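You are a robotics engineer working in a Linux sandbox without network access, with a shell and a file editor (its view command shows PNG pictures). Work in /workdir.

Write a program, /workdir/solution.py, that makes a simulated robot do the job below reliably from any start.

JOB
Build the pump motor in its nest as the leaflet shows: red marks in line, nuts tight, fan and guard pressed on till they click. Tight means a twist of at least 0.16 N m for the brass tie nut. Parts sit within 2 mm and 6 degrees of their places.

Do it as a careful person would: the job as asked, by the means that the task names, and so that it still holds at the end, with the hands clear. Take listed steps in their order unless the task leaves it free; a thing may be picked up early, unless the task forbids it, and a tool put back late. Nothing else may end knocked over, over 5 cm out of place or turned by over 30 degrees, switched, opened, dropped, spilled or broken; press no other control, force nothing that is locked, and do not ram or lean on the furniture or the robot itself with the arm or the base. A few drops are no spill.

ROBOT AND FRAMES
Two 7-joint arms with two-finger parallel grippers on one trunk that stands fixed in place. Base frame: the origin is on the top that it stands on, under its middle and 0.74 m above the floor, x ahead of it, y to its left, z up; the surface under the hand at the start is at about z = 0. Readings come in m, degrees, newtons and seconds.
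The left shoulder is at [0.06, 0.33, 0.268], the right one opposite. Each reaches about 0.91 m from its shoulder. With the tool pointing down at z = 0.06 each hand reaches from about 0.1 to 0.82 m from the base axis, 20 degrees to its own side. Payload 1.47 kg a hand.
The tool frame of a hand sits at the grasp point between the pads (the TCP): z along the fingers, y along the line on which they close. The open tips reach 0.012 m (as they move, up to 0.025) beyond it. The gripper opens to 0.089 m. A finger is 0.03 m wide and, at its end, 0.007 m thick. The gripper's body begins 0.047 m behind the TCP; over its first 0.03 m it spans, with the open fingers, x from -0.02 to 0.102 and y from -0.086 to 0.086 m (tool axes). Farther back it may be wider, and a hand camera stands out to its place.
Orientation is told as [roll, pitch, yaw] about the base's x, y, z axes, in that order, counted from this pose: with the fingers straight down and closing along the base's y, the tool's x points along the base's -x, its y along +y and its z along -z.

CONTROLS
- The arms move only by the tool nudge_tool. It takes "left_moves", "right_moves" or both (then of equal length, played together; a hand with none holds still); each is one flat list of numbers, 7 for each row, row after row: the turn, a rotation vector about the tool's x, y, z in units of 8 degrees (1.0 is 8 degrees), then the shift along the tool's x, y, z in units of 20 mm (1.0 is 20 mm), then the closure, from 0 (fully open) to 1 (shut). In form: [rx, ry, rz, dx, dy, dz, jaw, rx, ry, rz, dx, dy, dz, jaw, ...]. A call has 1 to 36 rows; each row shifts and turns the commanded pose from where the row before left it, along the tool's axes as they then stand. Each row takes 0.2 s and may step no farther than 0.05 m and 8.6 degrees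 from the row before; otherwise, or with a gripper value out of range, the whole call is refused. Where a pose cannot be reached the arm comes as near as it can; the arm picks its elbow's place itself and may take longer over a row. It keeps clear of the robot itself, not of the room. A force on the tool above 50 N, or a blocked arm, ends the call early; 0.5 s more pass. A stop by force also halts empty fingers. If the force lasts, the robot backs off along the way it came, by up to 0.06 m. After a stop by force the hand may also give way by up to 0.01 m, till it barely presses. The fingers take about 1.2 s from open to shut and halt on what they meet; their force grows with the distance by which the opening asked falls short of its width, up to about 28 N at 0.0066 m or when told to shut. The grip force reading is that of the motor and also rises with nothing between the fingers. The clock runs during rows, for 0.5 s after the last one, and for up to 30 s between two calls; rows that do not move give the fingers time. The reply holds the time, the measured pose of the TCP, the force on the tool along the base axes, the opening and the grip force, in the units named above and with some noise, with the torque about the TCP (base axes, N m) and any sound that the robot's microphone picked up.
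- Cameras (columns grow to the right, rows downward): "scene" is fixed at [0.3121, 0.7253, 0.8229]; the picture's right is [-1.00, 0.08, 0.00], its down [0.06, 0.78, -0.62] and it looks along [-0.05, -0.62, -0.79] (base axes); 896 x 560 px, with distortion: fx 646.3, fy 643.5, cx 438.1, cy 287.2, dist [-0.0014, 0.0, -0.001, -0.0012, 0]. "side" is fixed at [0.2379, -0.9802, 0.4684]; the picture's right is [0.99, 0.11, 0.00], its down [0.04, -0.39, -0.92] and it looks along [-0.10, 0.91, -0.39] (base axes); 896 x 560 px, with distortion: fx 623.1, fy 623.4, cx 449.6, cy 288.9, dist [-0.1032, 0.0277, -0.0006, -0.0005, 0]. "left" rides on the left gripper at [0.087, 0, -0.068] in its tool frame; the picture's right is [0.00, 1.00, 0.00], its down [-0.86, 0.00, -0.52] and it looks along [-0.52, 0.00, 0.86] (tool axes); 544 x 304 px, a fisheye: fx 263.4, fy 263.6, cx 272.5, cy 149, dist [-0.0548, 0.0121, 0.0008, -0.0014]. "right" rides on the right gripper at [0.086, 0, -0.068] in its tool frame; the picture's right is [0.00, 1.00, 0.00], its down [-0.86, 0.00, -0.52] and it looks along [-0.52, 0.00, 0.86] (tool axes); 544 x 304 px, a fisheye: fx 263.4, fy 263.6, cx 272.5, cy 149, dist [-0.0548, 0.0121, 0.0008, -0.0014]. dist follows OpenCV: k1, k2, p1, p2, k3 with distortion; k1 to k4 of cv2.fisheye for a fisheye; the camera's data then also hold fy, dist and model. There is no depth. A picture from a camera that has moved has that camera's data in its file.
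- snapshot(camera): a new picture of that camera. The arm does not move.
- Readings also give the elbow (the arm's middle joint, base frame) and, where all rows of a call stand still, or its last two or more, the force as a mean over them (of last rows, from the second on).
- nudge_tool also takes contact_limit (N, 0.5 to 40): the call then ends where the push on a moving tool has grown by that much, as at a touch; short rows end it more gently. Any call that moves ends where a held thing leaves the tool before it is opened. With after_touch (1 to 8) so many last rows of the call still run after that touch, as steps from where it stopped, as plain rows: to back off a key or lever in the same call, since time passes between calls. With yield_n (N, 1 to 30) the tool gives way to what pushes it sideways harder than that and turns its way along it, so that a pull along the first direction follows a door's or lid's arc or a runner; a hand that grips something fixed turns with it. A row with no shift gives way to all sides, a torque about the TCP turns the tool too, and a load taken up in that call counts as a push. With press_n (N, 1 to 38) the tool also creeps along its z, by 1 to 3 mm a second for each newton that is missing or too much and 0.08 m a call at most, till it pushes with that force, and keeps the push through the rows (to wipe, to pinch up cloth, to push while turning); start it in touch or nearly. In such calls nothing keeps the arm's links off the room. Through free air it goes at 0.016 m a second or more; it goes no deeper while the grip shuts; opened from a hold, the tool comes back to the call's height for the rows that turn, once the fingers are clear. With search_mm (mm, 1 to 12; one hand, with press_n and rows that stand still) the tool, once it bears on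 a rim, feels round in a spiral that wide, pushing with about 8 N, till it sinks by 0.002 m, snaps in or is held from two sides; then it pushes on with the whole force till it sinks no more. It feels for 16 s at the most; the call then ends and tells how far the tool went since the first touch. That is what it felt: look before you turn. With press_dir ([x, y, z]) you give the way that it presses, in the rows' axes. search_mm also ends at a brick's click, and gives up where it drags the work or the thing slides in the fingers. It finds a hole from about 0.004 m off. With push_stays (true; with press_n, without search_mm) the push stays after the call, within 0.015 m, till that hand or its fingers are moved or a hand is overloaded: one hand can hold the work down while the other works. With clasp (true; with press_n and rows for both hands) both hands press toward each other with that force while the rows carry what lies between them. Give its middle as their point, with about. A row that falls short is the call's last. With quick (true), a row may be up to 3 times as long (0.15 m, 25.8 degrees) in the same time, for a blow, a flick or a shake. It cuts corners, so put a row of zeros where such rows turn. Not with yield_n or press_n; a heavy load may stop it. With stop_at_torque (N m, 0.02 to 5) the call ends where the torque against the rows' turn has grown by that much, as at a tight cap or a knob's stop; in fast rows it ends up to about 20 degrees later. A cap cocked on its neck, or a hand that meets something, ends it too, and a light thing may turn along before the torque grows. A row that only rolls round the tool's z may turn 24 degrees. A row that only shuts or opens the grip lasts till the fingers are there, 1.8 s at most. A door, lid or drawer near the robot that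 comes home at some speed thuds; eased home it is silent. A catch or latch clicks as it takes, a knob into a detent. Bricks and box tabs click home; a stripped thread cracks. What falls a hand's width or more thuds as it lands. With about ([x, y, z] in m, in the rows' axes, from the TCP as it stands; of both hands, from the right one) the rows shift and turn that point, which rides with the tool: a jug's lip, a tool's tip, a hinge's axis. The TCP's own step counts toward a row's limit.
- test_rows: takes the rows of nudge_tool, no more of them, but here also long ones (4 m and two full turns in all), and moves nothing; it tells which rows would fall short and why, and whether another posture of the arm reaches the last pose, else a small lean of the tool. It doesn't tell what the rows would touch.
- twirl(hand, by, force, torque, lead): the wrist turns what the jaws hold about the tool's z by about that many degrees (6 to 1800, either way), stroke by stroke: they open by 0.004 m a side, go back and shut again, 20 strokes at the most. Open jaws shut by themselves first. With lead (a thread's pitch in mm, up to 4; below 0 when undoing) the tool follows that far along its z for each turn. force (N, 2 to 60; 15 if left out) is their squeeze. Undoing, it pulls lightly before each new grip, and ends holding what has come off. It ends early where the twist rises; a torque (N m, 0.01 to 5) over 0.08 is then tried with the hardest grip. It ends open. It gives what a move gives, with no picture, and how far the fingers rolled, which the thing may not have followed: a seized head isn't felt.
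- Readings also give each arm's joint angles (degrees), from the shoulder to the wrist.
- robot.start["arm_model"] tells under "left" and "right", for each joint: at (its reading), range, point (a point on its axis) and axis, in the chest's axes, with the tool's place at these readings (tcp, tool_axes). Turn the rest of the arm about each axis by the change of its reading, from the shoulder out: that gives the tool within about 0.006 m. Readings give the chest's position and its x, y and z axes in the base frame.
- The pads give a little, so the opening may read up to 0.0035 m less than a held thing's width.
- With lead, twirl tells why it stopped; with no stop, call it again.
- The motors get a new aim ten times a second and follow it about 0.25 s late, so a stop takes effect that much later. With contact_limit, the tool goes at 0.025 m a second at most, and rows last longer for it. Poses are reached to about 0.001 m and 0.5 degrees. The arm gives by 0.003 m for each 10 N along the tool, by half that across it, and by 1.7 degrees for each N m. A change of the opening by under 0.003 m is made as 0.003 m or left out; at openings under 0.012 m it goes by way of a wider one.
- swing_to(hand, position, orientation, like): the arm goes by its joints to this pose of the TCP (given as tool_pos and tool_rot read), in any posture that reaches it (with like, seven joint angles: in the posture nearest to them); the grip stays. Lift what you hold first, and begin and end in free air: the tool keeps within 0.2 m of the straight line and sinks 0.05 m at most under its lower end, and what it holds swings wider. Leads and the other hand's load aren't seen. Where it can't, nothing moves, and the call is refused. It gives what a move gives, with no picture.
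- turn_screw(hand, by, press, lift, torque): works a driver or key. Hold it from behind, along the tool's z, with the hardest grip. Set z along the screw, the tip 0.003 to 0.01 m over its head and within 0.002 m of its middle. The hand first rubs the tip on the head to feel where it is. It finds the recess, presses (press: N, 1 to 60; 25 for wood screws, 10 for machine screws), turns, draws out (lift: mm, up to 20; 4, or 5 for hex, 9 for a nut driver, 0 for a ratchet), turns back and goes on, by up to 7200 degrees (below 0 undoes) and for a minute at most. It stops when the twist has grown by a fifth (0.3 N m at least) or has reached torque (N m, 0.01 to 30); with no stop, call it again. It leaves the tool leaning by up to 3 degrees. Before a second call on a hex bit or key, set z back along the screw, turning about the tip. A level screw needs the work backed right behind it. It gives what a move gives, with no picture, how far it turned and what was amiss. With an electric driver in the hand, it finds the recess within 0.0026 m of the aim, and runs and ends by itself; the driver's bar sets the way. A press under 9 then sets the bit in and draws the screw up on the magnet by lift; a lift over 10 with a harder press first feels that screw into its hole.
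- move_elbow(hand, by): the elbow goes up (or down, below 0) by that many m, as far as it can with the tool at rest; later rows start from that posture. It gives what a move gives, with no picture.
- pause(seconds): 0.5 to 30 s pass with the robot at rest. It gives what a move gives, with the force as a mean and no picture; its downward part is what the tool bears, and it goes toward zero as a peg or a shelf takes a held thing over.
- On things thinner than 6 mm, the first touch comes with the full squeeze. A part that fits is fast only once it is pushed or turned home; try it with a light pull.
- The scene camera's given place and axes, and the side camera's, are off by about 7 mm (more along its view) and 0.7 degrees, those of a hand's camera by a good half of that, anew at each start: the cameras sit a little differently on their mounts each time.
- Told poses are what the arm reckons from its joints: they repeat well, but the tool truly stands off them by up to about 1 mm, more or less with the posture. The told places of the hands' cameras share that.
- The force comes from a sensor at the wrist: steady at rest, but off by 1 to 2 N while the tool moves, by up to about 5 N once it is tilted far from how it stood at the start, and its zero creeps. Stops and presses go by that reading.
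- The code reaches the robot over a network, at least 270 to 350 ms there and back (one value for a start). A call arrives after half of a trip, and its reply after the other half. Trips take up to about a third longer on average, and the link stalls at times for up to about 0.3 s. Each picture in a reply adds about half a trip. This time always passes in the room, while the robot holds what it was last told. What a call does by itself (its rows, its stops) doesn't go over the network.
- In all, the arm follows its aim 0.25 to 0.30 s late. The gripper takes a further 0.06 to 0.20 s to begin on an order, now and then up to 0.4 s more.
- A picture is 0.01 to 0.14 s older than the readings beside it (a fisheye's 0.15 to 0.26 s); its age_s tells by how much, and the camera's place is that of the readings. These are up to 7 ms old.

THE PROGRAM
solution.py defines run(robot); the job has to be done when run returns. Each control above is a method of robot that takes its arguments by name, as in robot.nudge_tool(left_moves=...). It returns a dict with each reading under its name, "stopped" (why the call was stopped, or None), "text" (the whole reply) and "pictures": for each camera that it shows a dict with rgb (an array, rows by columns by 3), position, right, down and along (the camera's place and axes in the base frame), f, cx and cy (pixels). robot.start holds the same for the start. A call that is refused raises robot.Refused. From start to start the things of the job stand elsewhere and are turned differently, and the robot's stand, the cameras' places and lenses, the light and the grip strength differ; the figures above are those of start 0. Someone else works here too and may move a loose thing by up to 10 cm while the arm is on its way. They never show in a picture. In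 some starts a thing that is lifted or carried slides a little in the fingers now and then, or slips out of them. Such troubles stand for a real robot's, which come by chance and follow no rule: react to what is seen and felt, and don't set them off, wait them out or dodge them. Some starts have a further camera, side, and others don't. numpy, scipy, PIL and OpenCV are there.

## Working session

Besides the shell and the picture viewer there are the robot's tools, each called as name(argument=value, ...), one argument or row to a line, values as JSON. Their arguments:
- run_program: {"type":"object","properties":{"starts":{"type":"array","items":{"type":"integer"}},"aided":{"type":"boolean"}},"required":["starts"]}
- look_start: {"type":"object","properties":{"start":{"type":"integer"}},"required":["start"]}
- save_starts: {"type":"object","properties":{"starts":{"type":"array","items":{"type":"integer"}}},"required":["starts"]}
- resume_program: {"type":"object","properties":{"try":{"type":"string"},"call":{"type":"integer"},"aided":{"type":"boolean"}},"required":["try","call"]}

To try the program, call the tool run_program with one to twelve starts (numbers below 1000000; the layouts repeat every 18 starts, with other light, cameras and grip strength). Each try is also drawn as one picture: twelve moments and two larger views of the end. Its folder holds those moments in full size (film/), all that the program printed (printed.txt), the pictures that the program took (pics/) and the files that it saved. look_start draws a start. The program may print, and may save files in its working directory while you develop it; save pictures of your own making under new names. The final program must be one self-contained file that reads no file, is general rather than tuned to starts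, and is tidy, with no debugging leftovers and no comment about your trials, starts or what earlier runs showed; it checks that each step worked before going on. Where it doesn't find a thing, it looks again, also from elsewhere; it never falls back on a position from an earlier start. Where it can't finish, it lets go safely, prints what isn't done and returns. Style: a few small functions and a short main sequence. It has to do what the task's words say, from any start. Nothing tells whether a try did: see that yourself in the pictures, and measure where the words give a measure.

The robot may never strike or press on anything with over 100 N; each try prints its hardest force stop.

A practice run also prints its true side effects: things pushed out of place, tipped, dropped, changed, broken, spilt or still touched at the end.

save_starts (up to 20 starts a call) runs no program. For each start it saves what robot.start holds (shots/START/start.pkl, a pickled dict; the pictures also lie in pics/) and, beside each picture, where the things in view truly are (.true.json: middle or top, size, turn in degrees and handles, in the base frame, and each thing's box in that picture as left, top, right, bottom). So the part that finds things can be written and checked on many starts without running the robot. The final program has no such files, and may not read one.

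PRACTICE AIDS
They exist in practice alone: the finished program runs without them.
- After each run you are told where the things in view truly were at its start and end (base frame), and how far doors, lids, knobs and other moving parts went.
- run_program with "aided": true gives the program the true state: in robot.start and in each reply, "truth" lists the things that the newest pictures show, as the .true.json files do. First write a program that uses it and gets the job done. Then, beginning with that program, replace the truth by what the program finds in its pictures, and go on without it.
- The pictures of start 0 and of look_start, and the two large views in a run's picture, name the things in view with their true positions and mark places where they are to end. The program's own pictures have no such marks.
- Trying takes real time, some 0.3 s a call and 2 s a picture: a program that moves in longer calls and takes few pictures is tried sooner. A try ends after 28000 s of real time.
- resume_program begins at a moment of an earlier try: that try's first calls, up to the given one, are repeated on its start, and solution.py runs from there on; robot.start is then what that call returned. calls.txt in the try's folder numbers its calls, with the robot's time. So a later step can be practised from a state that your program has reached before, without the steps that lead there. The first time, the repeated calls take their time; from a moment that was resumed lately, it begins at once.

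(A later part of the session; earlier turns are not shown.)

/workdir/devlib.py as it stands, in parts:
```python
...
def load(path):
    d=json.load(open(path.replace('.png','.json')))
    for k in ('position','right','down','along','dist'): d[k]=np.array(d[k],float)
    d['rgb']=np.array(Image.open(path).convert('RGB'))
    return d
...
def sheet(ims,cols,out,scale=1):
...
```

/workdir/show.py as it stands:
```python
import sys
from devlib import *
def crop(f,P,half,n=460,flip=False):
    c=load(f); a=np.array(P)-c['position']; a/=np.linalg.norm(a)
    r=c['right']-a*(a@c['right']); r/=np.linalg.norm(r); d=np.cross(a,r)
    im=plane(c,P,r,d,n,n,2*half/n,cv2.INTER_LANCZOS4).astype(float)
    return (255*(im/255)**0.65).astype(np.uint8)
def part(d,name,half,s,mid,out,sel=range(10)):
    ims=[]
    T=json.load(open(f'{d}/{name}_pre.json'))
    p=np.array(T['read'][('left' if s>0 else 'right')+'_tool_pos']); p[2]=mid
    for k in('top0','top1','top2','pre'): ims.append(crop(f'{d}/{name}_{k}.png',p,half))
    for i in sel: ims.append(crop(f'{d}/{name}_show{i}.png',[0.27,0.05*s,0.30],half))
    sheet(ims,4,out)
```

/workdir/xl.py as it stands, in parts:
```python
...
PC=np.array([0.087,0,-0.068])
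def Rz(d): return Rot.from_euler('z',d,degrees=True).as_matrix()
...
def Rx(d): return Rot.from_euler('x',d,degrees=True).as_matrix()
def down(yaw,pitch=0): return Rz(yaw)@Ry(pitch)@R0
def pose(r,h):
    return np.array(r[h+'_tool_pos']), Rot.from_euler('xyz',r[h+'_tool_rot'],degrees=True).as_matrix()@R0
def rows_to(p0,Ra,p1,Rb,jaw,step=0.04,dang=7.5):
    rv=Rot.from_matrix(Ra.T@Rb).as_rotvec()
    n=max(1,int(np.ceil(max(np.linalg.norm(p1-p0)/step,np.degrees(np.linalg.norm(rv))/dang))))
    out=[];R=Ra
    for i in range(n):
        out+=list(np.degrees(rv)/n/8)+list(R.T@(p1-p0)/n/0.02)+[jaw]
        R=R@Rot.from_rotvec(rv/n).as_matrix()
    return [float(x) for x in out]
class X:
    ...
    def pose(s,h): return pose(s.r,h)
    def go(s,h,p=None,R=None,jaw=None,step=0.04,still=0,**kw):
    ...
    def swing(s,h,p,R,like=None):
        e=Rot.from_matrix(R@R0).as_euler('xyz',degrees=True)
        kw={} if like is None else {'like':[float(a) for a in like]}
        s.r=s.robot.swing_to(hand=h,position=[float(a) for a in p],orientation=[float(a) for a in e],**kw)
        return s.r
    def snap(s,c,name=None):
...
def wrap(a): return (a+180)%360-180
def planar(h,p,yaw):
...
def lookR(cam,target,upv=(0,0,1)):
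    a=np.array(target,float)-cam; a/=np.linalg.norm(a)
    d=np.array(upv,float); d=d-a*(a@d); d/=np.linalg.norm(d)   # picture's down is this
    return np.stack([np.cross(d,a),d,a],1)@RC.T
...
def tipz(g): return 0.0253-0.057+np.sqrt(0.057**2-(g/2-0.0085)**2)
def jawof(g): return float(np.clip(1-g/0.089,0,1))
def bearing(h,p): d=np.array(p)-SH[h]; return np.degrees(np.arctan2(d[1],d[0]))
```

View /workdir/v/a.png

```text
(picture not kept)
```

View /workdir/v/b.png

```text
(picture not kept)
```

```bash
cd /workdir
cat > solution.py <<'E'
import sys; sys.path.insert(0,'/workdir')
from xl import *
# start: list of (name, index, hand, grip yaw offset from part yaw or None, width, tip height, height of middle)
JOBS={6:[('fan',0,'left',None,0.049,0.006,0.007),('guard',0,'left',None,0.018,0.058,0.035)],
      17:[('spacer',0,'left',None,0.016,0.007,0.007),('nut',0,'right',None,0.021,0.007,0.007)],
      7:[('crank',0,'right',90,0.08,0.018,0.02)],
      8:[('eccentric',0,'right',0,0.044,0.002,0.008)],
}
def run(robot):
    x=X(robot); n=int(os.getcwd().split('start')[-1]); T=list(x.truth)
    park={'left':[0.15,0.6,0.35],'right':[0.15,-0.6,0.35]}
    for h in park: x.to(h,park[h],bearing(h,park[h])+180)
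    for name,k,h,off,w,tz,mid in JOBS[n]:
        o='left' if h=='right' else 'right'
        t=[t for t in T if name in t['name']][k]; c=np.array(t['centre']); c[2]=0; top=t['foot_top_z'][1]
        b=bearing(h,c); yaw=b+180 if off is None else t['yaw']+off
        if abs(wrap(yaw-b-180))>90: yaw+=180
        print(name,c,yaw,t['yaw'])
        x.to(h,c+[0,0,0.3],yaw)
        for i,(dy,pitch) in enumerate([(0,15),(-70,15),(70,15)]):
            R=down(yaw+dy,pitch); cam=c+[0,0,max(top+0.125,0.2 if name=='spacer' else 0)]+Rz(yaw+dy)@[-0.005,0,0]
            x.go(h,cam-R@PC,R); x.snap(h,f'{name}_top{i}')
        x.go(h,c+[0,0,top+0.05],down(yaw),jaw=jawof(w+0.012),still=3); x.snap(h,f'{name}_pre')
        z=tz+tipz(w)
        x.go(h,c+[0,0,z],down(yaw),step=0.01,contact_limit=4)
        x.go(h,jaw=1,still=5); print(' grip',x.r[h+'_finger_gap'],x.r[h+'_gripper_force'],x.r[h+'_wrist_force'],x.r[h+'_tool_pos'])
        p0,Rg=x.pose(h)
        x.go(h,c+[0,0,0.3],still=3); x.snap(h,f'{name}_held'); print(' weight',x.r[h+'_wrist_force'],x.r[h+'_finger_gap'])
        s=1 if h=='left' else -1
        P=np.array([0.27,0.05*s,0.30]); dz=z-mid
        x.to(h,P+[0,0,dz],-90*s)
        D=0.11 if t['size'][1]>0.06 or name=='rotor' else 0.08
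        cam=P+[0,-s*D,0]; R=lookR(cam,P-[0,0,D*0.2],(0,0,-1))
        x.swing(o,cam-R@PC+[0,-0.12*s,0],R); x.go(o,cam-R@PC,R,contact_limit=4)
        for i,(dy,tilt) in enumerate([(0,0),(0,-20),(0,35),(0,60),(-45,35),(-90,35),(-90,0),(0,0),(45,0),(90,0)]):
            R=Rx(-s*tilt)@down(-90*s+dy)
            x.go(h,P-R@[0,0,dz],R); x.snap(o,f'{name}_show{i}')
        x.go(o,x.pose(o)[0]+[0,-0.12*s,0])
        x.to(o,park[o],bearing(o,park[o])+180)
        x.to(h,c+[0,0,0.3],yaw); x.go(h,p0+[0,0,0.01],Rg); x.go(h,p0,Rg); x.go(h,jaw=jawof(w+0.012),still=4); x.go(h,c+[0,0,0.3],jaw=jawof(w+0.012)); x.go(h,jaw=0)
        x.to(h,park[h],bearing(h,park[h])+180)
E
sed -i "s/if s.r\['stopped'\] or e>0.003: print.*/if s.r['stopped'] or e>0.003: print('  go',h,p,'->',q,str(s.r['stopped'])[:60],s.r[h+'_wrist_force'],[l[-110:] for l in s.r['text'].split('\\\\n') if 'reach' in l or 'leant' in l or 'sound' in l or 'click' in l])/" xl.py; grep -n "e>0.003" xl.py
```

```text
35:        if s.r['stopped'] or e>0.003: print('  go',h,p,'->',q,str(s.r['stopped'])[:60],s.r[h+'_wrist_force'],[l[-110:] for l in s.r['text'].split('\n') if 'reach' in l or 'leant' in l or 'sound' in l or 'click' in l])
```

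run_program(
  starts=[6,17,7,8],
  aided=true,
)

```text
start 6: the program ran to its end; ended at 187 s after 92 calls; force stops 0; side effects: none; picture: runs/007_start6/film.png
truly, at the start (base frame, m): end shield middle [0.386, -0.185, 0.039], turned 148.0 degrees; black-sealed bearing middle [0.193, 0.216, 0.004], turned -19.0 degrees; black-sealed bearing middle [0.137, 0.006, 0.004], turned 131.0 degrees; small stator middle [0.229, 0.062, 0.023], turned -173.0 degrees; small rotor middle [0.288, -0.266, 0.053], turned -180.0 degrees; brass spacer middle [0.301, 0.306, 0.008], turned 55.0 degrees; flanged crankcase middle [0.029, -0.155, 0.023], turned 73.0 degrees; weighted eccentric middle [0.204, -0.44, 0.008], turned -85.0 degrees; red-sealed bearing middle [0.146, -0.223, 0.004], turned -26.0 degrees; piston rod middle [0.301, -0.371, 0.01], turned -7.0 degrees; blue collar middle [0.223, -0.309, 0.005], turned -65.0 degrees; brass tie nut middle [0.234, -0.597, 0.007], turned -121.0 degrees; brass tie nut middle [0.449, -0.296, 0.007], turned -75.0 degrees; white fan middle [0.319, 0.155, 0.007], turned -73.0 degrees; four-legged guard middle [0.443, 0.329, 0.033], turned -122.0 degrees; pump motor leaflet middle [0.595, -0.046, 0.133], turned -82.0 degrees
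truly, at the end (base frame, m): end shield middle [0.386, -0.185, 0.039], turned 148.0 degrees; black-sealed bearing middle [0.193, 0.216, 0.004], turned -19.0 degrees; black-sealed bearing middle [0.137, 0.006, 0.004], turned 131.0 degrees; small stator middle [0.229, 0.062, 0.023], turned -173.0 degrees; small rotor middle [0.288, -0.266, 0.053], turned -180.0 degrees; brass spacer middle [0.301, 0.306, 0.008], turned 55.0 degrees; flanged crankcase middle [0.029, -0.155, 0.023], turned 73.0 degrees; weighted eccentric middle [0.204, -0.44, 0.008], turned -85.0 degrees; red-sealed bearing middle [0.146, -0.223, 0.004], turned -26.0 degrees; piston rod middle [0.301, -0.371, 0.01], turned -7.0 degrees; blue collar middle [0.223, -0.309, 0.005], turned -65.0 degrees; brass tie nut middle [0.234, -0.597, 0.007], turned -121.0 degrees; brass tie nut middle [0.449, -0.296, 0.007], turned -75.0 degrees; white fan middle [0.319, 0.156, 0.007], turned -74.0 degrees; four-legged guard middle [0.442, 0.33, 0.033], turned -122.0 degrees; silver outlet head middle [0.255, 0.79, 0.011], turned -90.0 degrees
fan [0.319 0.155 0.   ] 145.95406264339834 -73.0
 grip 0.0484 27.4 [0.3, -0.2, 0.2] [0.3192, 0.1547, 0.0294]
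 weight [0.4, 0.2, 0.0] 0.0484
guard [0.443 0.329 0.   ] 179.8504030043975 -122.0
 grip 0.0236 27.5 [0.5, 0.0, -0.2] [0.4432, 0.3289, 0.0832]
 weight [0.4, 0.1, -0.4] 0.0236

start 17: the program ran to its end; ended at 191 s after 92 calls; force stops 0; side effects: none; picture: runs/007_start17/film.png
truly, at the start (base frame, m): end shield middle [0.124, 0.022, 0.039], turned 117.0 degrees; black-sealed bearing middle [0.052, 0.19, 0.004], turned 51.0 degrees; black-sealed bearing middle [0.423, 0.047, 0.004], turned -170.0 degrees; small stator middle [0.191, 0.158, 0.023], turned -48.0 degrees; small rotor middle [0.432, -0.09, 0.053], turned -91.0 degrees; brass spacer middle [0.221, 0.09, 0.008], turned -46.0 degrees; flanged crankcase middle [0.123, -0.199, 0.023], turned -11.0 degrees; weighted eccentric middle [0.244, -0.464, 0.008], turned 44.0 degrees; red-sealed bearing middle [0.388, -0.436, 0.004], turned 141.0 degrees; piston rod middle [0.366, -0.34, 0.01], turned -152.0 degrees; blue collar middle [0.394, -0.247, 0.005], turned -2.0 degrees; brass tie nut middle [0.314, -0.169, 0.007], turned 115.0 degrees; brass tie nut middle [0.207, -0.309, 0.007], turned 61.0 degrees; white fan middle [0.372, 0.204, 0.007], turned -129.0 degrees; four-legged guard middle [0.409, 0.34, 0.033], turned 114.0 degrees; pump motor leaflet middle [0.604, -0.073, 0.133], turned -92.0 degrees
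truly, at the end (base frame, m): end shield middle [0.107, 0.04, 0.039], turned 78.0 degrees; black-sealed bearing middle [0.052, 0.19, 0.004], turned 51.0 degrees; black-sealed bearing middle [0.423, 0.047, 0.004], turned -170.0 degrees; small stator middle [0.191, 0.158, 0.023], turned -48.0 degrees; small rotor middle [0.432, -0.09, 0.053], turned -91.0 degrees; brass spacer middle [0.22, 0.09, 0.008], turned -45.0 degrees; flanged crankcase middle [0.123, -0.199, 0.023], turned -11.0 degrees; weighted eccentric middle [0.244, -0.464, 0.008], turned 44.0 degrees; red-sealed bearing middle [0.388, -0.436, 0.004], turned 141.0 degrees; piston rod middle [0.366, -0.34, 0.01], turned -152.0 degrees; blue collar middle [0.394, -0.247, 0.005], turned -2.0 degrees; brass tie nut middle [0.314, -0.169, 0.007], turned 114.0 degrees; brass tie nut middle [0.207, -0.309, 0.007], turned 61.0 degrees; white fan middle [0.372, 0.204, 0.007], turned -129.0 degrees; four-legged guard middle [0.409, 0.34, 0.033], turned 114.0 degrees
spacer [0.221 0.09  0.   ] 123.85502612829407 -46.0
 grip 0.0155 28.1 [0.0, -0.3, -0.2] [0.2207, 0.0897, 0.0331]
 weight [0.1, 0.0, -0.5] 0.0155
nut [ 0.314 -0.169  0.   ] 212.36890460135552 115.0
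 grip 0.0209 27.9 [-0.2, 0.1, 0.1] [0.3143, -0.1692, 0.0326]
 weight [0.1, 0.0, -0.4] 0.0209
  go right [ 0.27   -0.05    0.3253] -> [ 0.2704 -0.0547  0.3233] None [-0.1, -0.2, -0.4] ["ed as far as the arm can: row 4 (row 4: the arm would meet the robot's body; short by 0.002 m and 5.0 degrees)"]

start 7: the program ran to its end; ended at 92 s after 47 calls; force stops 0; side effects: none; picture: runs/007_start7/film.png
truly, at the start (base frame, m): end shield middle [0.478, 0.267, 0.039], turned 118.0 degrees; black-sealed bearing middle [0.207, -0.053, 0.004], turned -168.0 degrees; black-sealed bearing middle [0.254, 0.346, 0.004], turned 140.0 degrees; small stator middle [0.246, 0.166, 0.023], turned -140.0 degrees; small rotor middle [0.079, 0.039, 0.053], turned 126.0 degrees; brass spacer middle [0.032, 0.123, 0.008], turned 42.0 degrees; flanged crankcase middle [0.414, -0.294, 0.023], turned 34.0 degrees; weighted eccentric middle [0.289, -0.222, 0.015], turned 155.0 degrees; red-sealed bearing middle [0.394, -0.091, 0.004], turned -44.0 degrees; piston rod middle [0.277, -0.415, 0.01], turned -90.0 degrees; blue collar middle [0.152, -0.297, 0.005], turned 119.0 degrees; brass tie nut middle [0.485, -0.411, 0.007], turned -156.0 degrees; brass tie nut middle [0.157, -0.212, 0.007], turned 17.0 degrees; white fan middle [0.134, -0.089, 0.007], turned 27.0 degrees; four-legged guard middle [0.427, 0.043, 0.033], turned -37.0 degrees; pump motor leaflet middle [0.605, -0.13, 0.133], turned -91.0 degrees
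truly, at the end (base frame, m): end shield middle [0.478, 0.267, 0.039], turned 118.0 degrees; black-sealed bearing middle [0.207, -0.053, 0.004], turned -168.0 degrees; black-sealed bearing middle [0.254, 0.346, 0.004], turned 140.0 degrees; small stator middle [0.246, 0.166, 0.023], turned -140.0 degrees; small rotor middle [0.079, 0.039, 0.053], turned 126.0 degrees; brass spacer middle [0.032, 0.123, 0.008], turned 42.0 degrees; flanged crankcase middle [0.414, -0.294, 0.023], turned 34.0 degrees; weighted eccentric middle [0.289, -0.222, 0.015], turned 155.0 degrees; red-sealed bearing middle [0.394, -0.091, 0.004], turned -44.0 degrees; piston rod middle [0.277, -0.415, 0.01], turned -90.0 degrees; blue collar middle [0.152, -0.297, 0.005], turned 119.0 degrees; brass tie nut middle [0.485, -0.411, 0.007], turned -156.0 degrees; brass tie nut middle [0.157, -0.212, 0.007], turned 17.0 degrees; white fan middle [0.134, -0.089, 0.007], turned 27.0 degrees; four-legged guard middle [0.427, 0.043, 0.033], turned -37.0 degrees
crank [ 0.414 -0.294  0.   ] 124.0 34.0
 grip 0.08 27.6 [-0.3, -0.1, 0.6] [0.4136, -0.2942, 0.034]
 weight [0.0, 0.2, -1.1] 0.08
  go right [ 0.27   -0.05    0.3138] -> [ 0.2697 -0.053   0.3133] None [0.1, 0.3, -1.3] ["ed as far as the arm can: row 4 (row 4: the arm would meet the robot's body; short by 0.002 m and 7.0 degrees)"]

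start 8: the program ran to its end; ended at 99 s after 47 calls; force stops 0; side effects: none; picture: runs/007_start8/film.png
truly, at the start (base frame, m): end shield middle [0.092, 0.182, 0.039], turned -161.0 degrees; black-sealed bearing middle [0.167, 0.019, 0.004], turned -26.0 degrees; black-sealed bearing middle [0.361, -0.175, 0.004], turned 166.0 degrees; small stator middle [0.298, 0.105, 0.023], turned -16.0 degrees; small rotor middle [0.365, 0.119, 0.053], turned -180.0 degrees; brass spacer middle [0.286, 0.191, 0.008], turned -171.0 degrees; flanged crankcase middle [0.092, -0.559, 0.023], turned -145.0 degrees; weighted eccentric middle [0.386, -0.408, 0.008], turned -108.0 degrees; red-sealed bearing middle [0.155, -0.068, 0.004], turned -161.0 degrees; piston rod middle [0.224, -0.609, 0.01], turned 99.0 degrees; blue collar middle [0.28, -0.351, 0.005], turned -21.0 degrees; brass tie nut middle [0.154, -0.272, 0.007], turned 87.0 degrees; brass tie nut middle [0.365, -0.219, 0.007], turned -176.0 degrees; white fan middle [0.227, 0.27, 0.007], turned 10.0 degrees; four-legged guard middle [0.369, 0.241, 0.033], turned 155.0 degrees; pump motor leaflet middle [0.585, -0.176, 0.133], turned -100.0 degrees
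truly, at the end (base frame, m): end shield middle [0.092, 0.182, 0.039], turned -161.0 degrees; black-sealed bearing middle [0.167, 0.019, 0.004], turned -26.0 degrees; black-sealed bearing middle [0.361, -0.175, 0.004], turned 166.0 degrees; small stator middle [0.298, 0.105, 0.023], turned -16.0 degrees; small rotor middle [0.365, 0.119, 0.053], turned -180.0 degrees; brass spacer middle [0.286, 0.191, 0.008], turned -171.0 degrees; flanged crankcase middle [0.092, -0.559, 0.023], turned -145.0 degrees; weighted eccentric middle [0.385, -0.408, 0.008], turned -106.0 degrees; red-sealed bearing middle [0.155, -0.068, 0.004], turned -161.0 degrees; piston rod middle [0.224, -0.609, 0.01], turned 99.0 degrees; blue collar middle [0.28, -0.351, 0.005], turned -21.0 degrees; brass tie nut middle [0.154, -0.272, 0.007], turned 87.0 degrees; brass tie nut middle [0.365, -0.219, 0.007], turned -176.0 degrees; white fan middle [0.227, 0.27, 0.007], turned 10.0 degrees; four-legged guard middle [0.369, 0.241, 0.033], turned 155.0 degrees
eccentric [ 0.386 -0.408  0.   ] -108.0 -108.0
 grip 0.0435 27.3 [-0.3, 0.3, 0.6] [0.3858, -0.4072, 0.026]
 weight [-0.3, 0.0, -0.8] 0.0435
  go right [ 0.27   -0.05    0.3177] -> [ 0.2702 -0.0536  0.3167] None [0.0, -0.2, -0.5] ["ed as far as the arm can: row 4 (row 4: the arm would meet the robot's body; short by 0.002 m and 7.0 degrees)"]
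```

```bash
cd /workdir; python3 -c "
from show import *
part('runs/007_start7/my','crank',0.06,-1,0.028,'v/a.png',[0,1,2,3,4,5,6,9])
def tops(d,name,h,half,mid,ks=('top0','pre')):
    p=np.array(json.load(open(f'{d}/{name}_pre.json'))['read'][h+'_tool_pos']); p[2]=mid
    return [crop(f'{d}/{name}_{k}.png',p,half,380) for k in ks]
def sh(d,name,s,half,sel): return [crop(f'{d}/{name}_show{i}.png',[0.27,0.05*s,0.30],half,380) for i in sel]
a='runs/007_start8/my';b='runs/007_start6/my';c='runs/007_start17/my'
ims=tops(a,'eccentric','right',0.03,0.008)+sh(a,'eccentric',-1,0.03,[0,1,3])+tops(b,'fan','left',0.033,0.014)+sh(b,'fan',1,0.033,[1,2,3])+tops(b,'guard','left',0.045,0.05)+sh(b,'guard',1,0.05,[0,4,3])+tops(c,'nut','right',0.02,0.01,['top0'])+sh(c,'nut',-1,0.02,[3])+tops(c,'spacer','left',0.02,0.01,['pre'])+sh(c,'spacer',1,0.02,[3])+sh(b,'guard',1,0.05,[8])
sheet(ims,5,'v/b.png')
"
```

```text
(no output)
```

View /workdir/v/a.png

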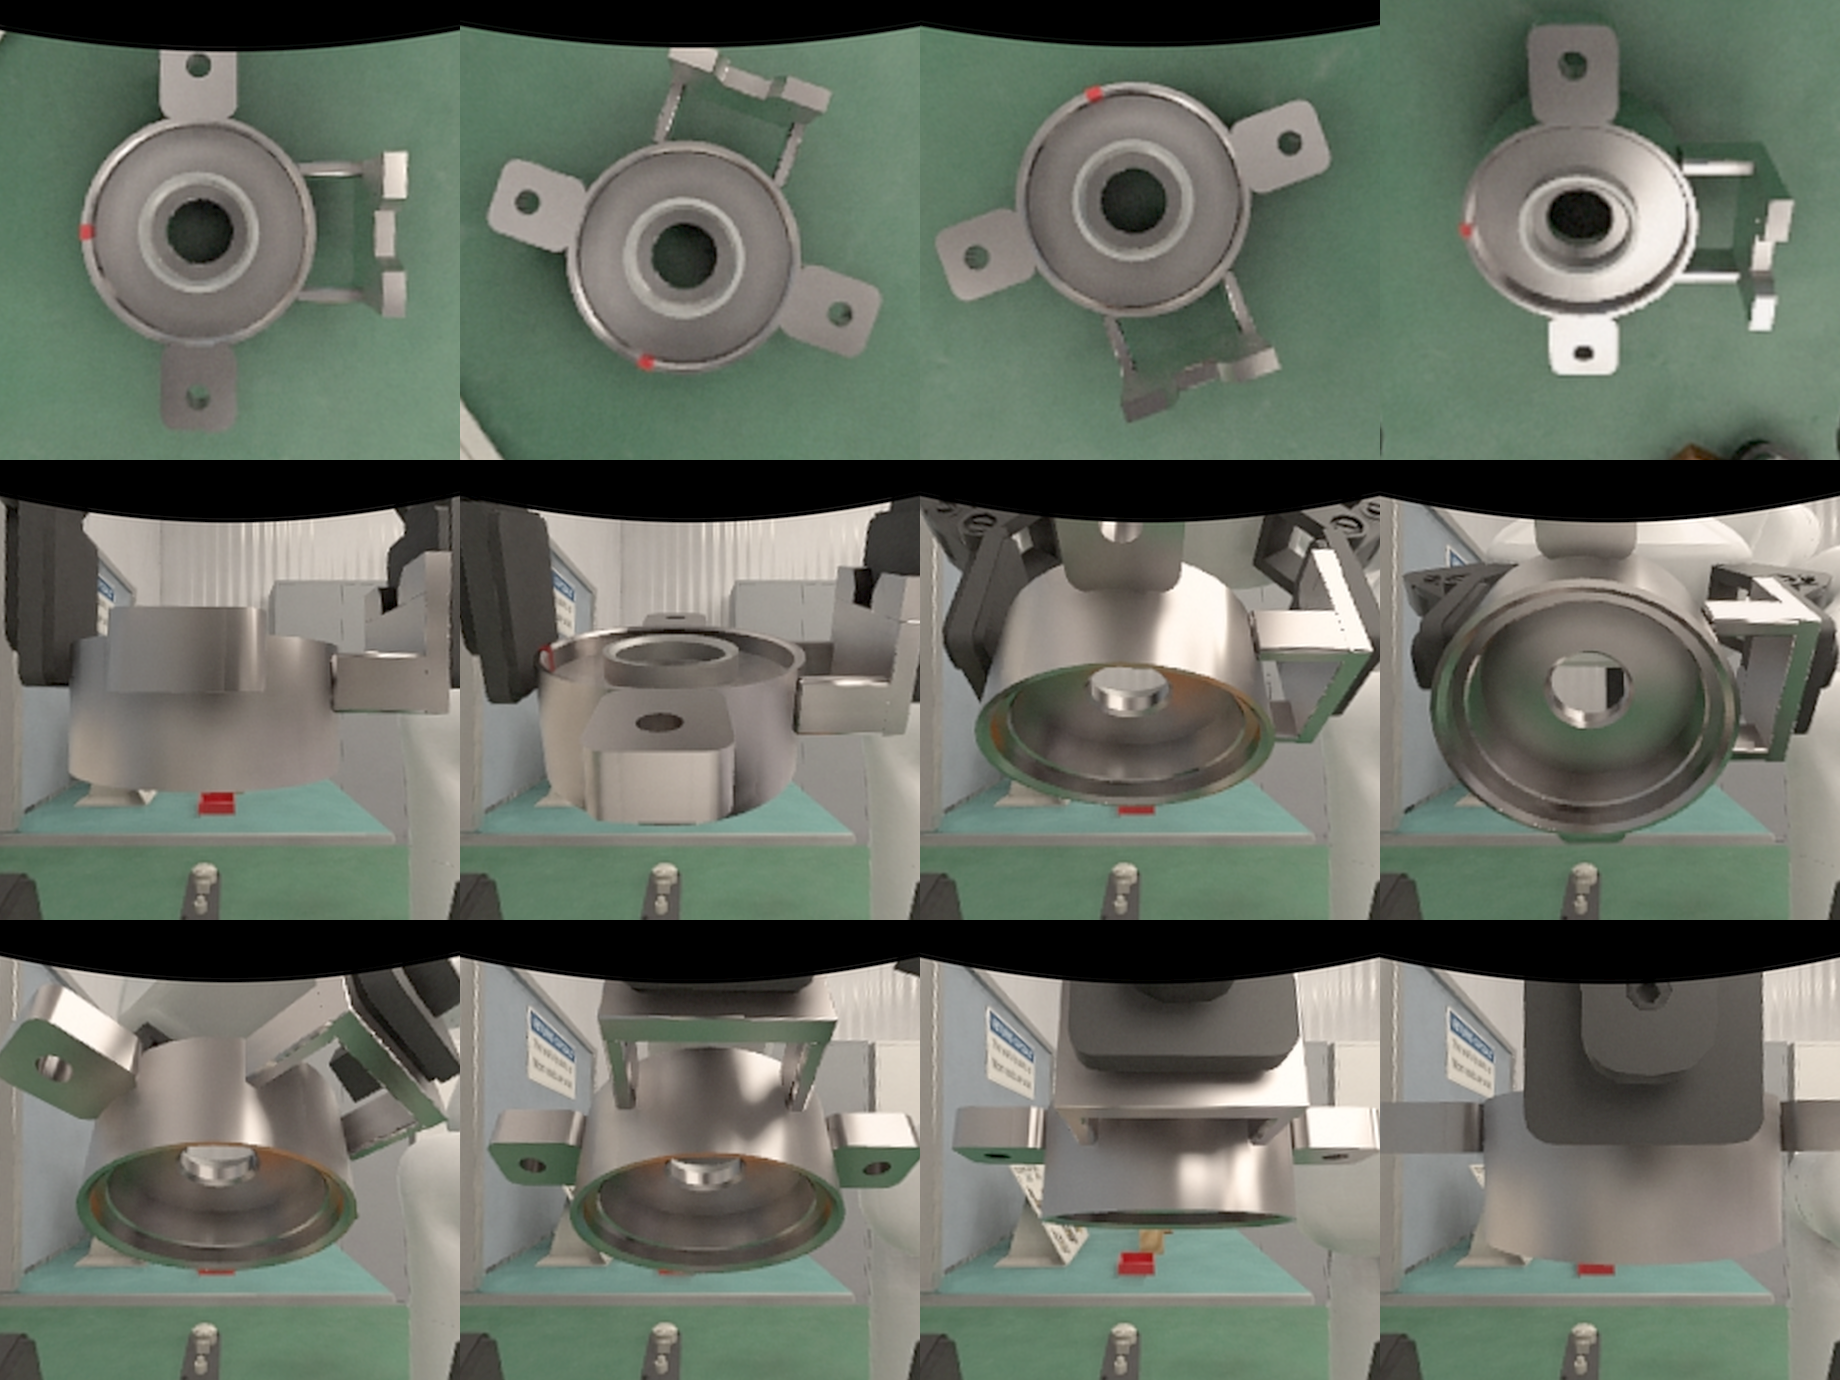

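View /workdir/v/b.png

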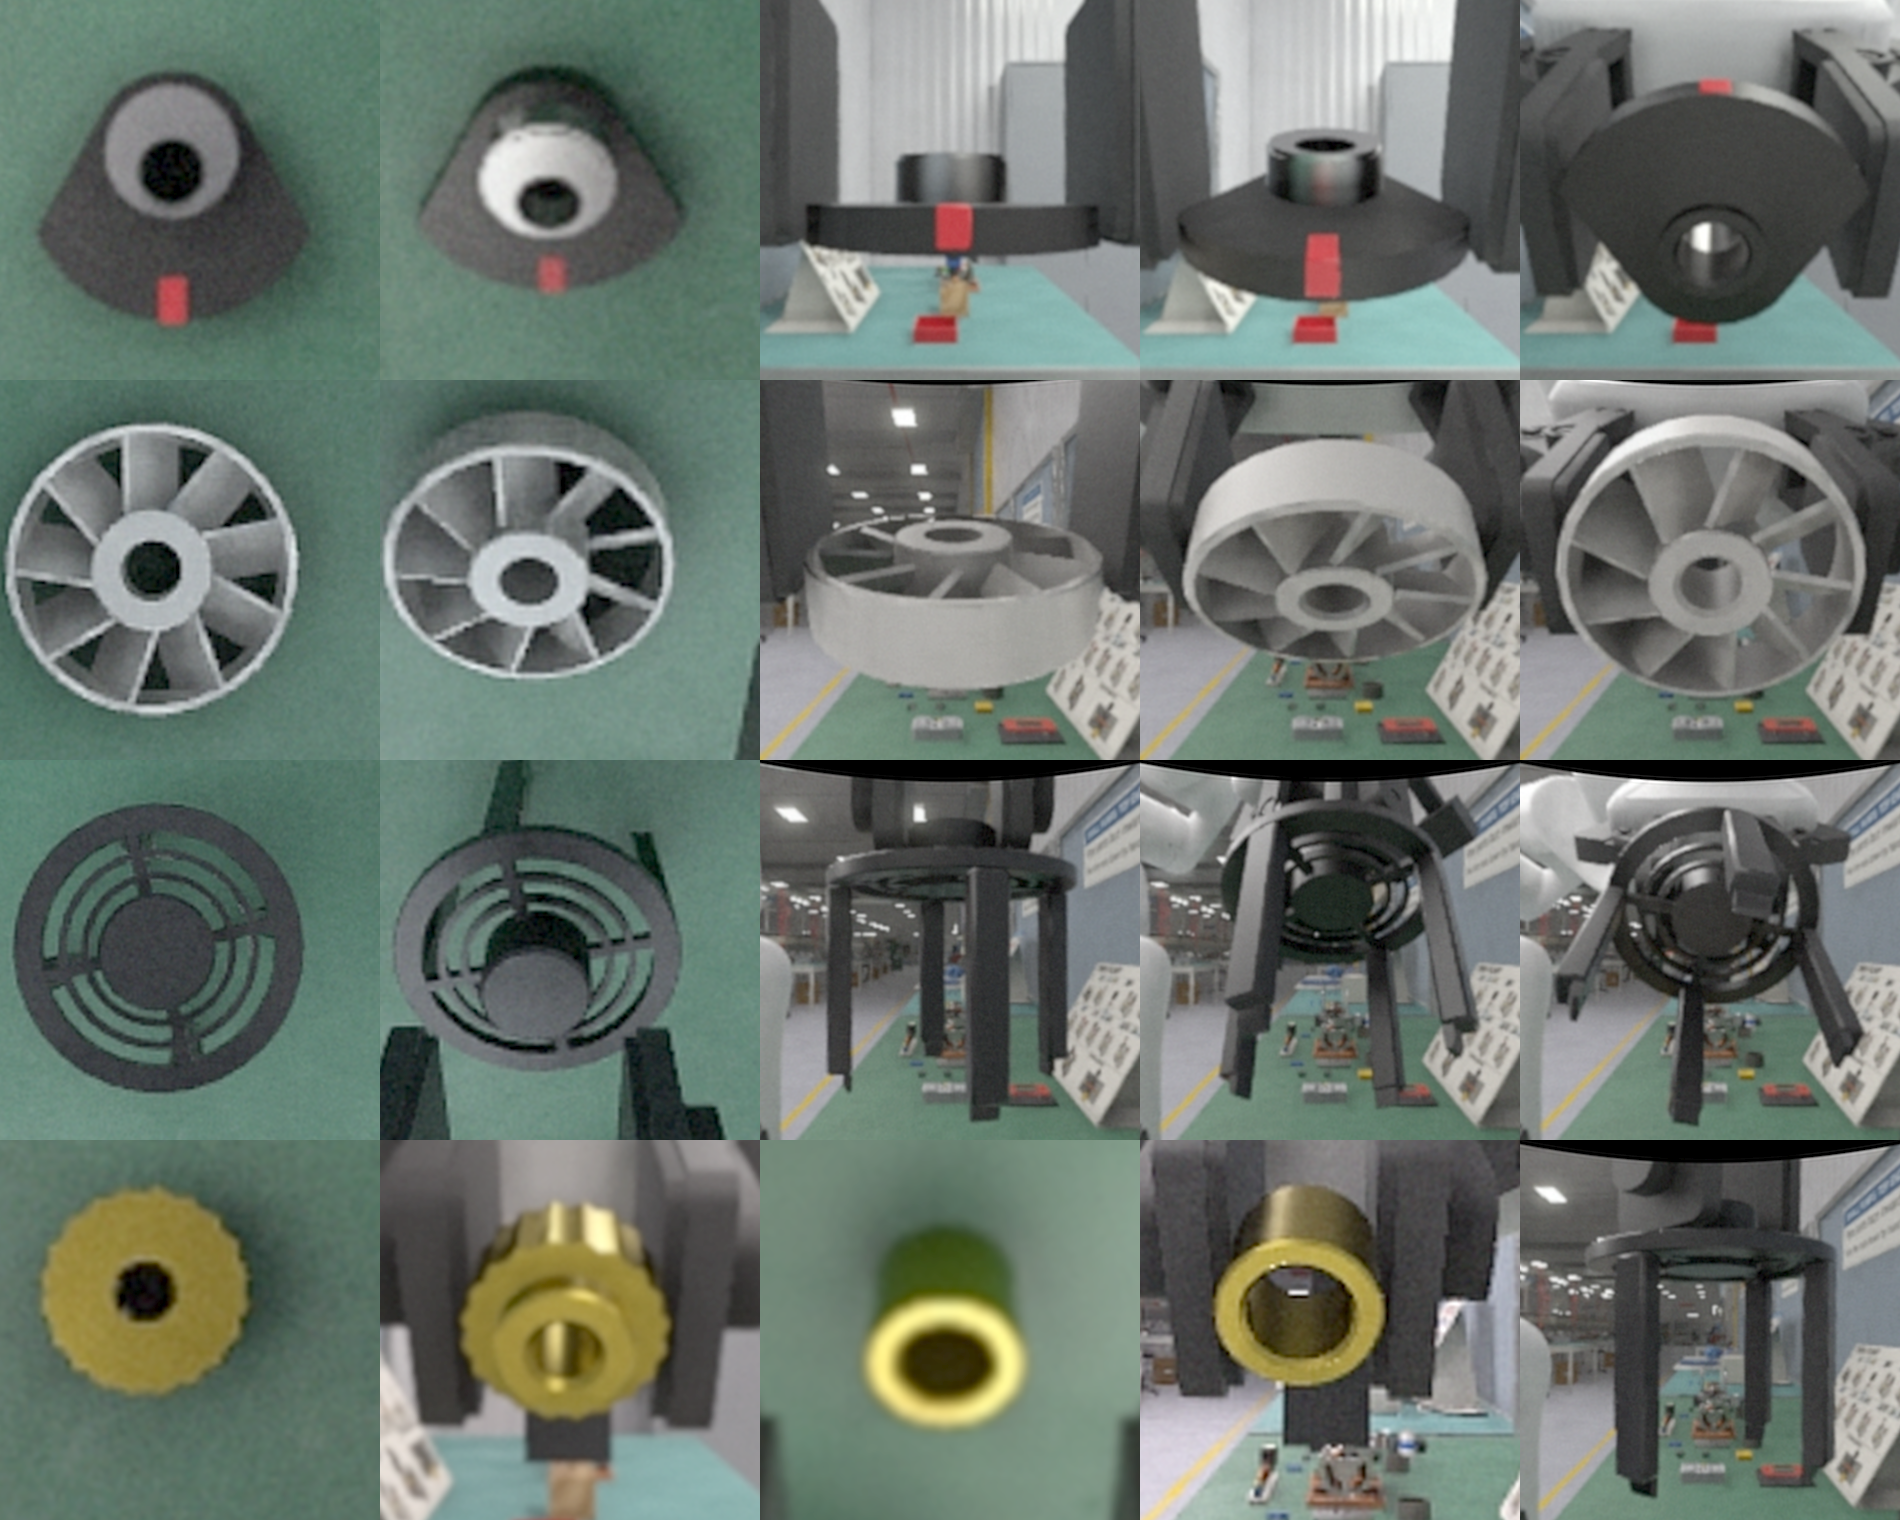

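```bash
cd /workdir
cat > solution.py <<'E'
import sys; sys.path.insert(0,'/workdir')
from xl import *
def run(robot):
    x=X(robot); h='left'
    x.to('right',[0.15,-0.6,0.35],110)
    P=np.array([0.27,0.0,0.3]); R=down(120)
    x.to(h,P,120)
    def rep(tag):
        p,Q=x.pose(h); print(tag,x.r['clock'],np.round((p-P)*1000,1),np.round(np.degrees(Rot.from_matrix(Q@R.T).as_rotvec()),2),x.r[h+'_joint angles'],x.r[h+'_wrist_force'])
    def mv(d,tag,yaw=0,still=0,step=0.04,**kw):
        nonlocal P,R
        P1=P+np.array(d)/1000; R1=Rz(yaw)@R
        x.r=robot.nudge_tool(left_moves=rows_to(P,R,P1,R1,0.5,step)+[0,0,0,0,0,0,0.5]*still,**kw); P,R=P1,R1; rep(tag)
        if x.r['stopped']: print(x.r['stopped'])
    rep('swing'); x.r=robot.pause(seconds=0.5); rep('pause')
    mv([0,0,0],'zero')
    mv([0,0,-130],'down'); print(x.snap(h)['position']-R@PC-P); x.r=robot.pause(seconds=0.5); rep('pause'); print(x.snap(h)['position']-R@PC-P)
    for i in range(6): mv([0.2,0,0],'x+0.2')
    for i in range(4): mv([-0.2,0,0],'x-0.2')
    for i in range(4): mv([0,0.3,0],'y+0.3')
    for i in range(3): mv([0,0,-10],'z-10',step=0.005)
    for i in range(3): mv([0,0,0],'yaw.3',yaw=0.3)
    mv([0,0,0],'yaw60',yaw=60); mv([0,0,0],'zero'); mv([0,0,0],'yaw-60',yaw=-60,still=2)
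    mv([0,0,40],'up')
    for cl in (0.5,1,1.5,2):
        mv([0,0,-15],'cl%s'%cl,step=0.003,contact_limit=cl); P=x.pose(h)[0] if x.r['stopped'] else P
        mv([0,0,15],'up')
    mv([100,100,0],'side'); mv([0,0,0],'zero',still=2); mv([-100,-100,0],'side',still=2)
    print(x.r['text'])
E
```

```text
(no output)
```

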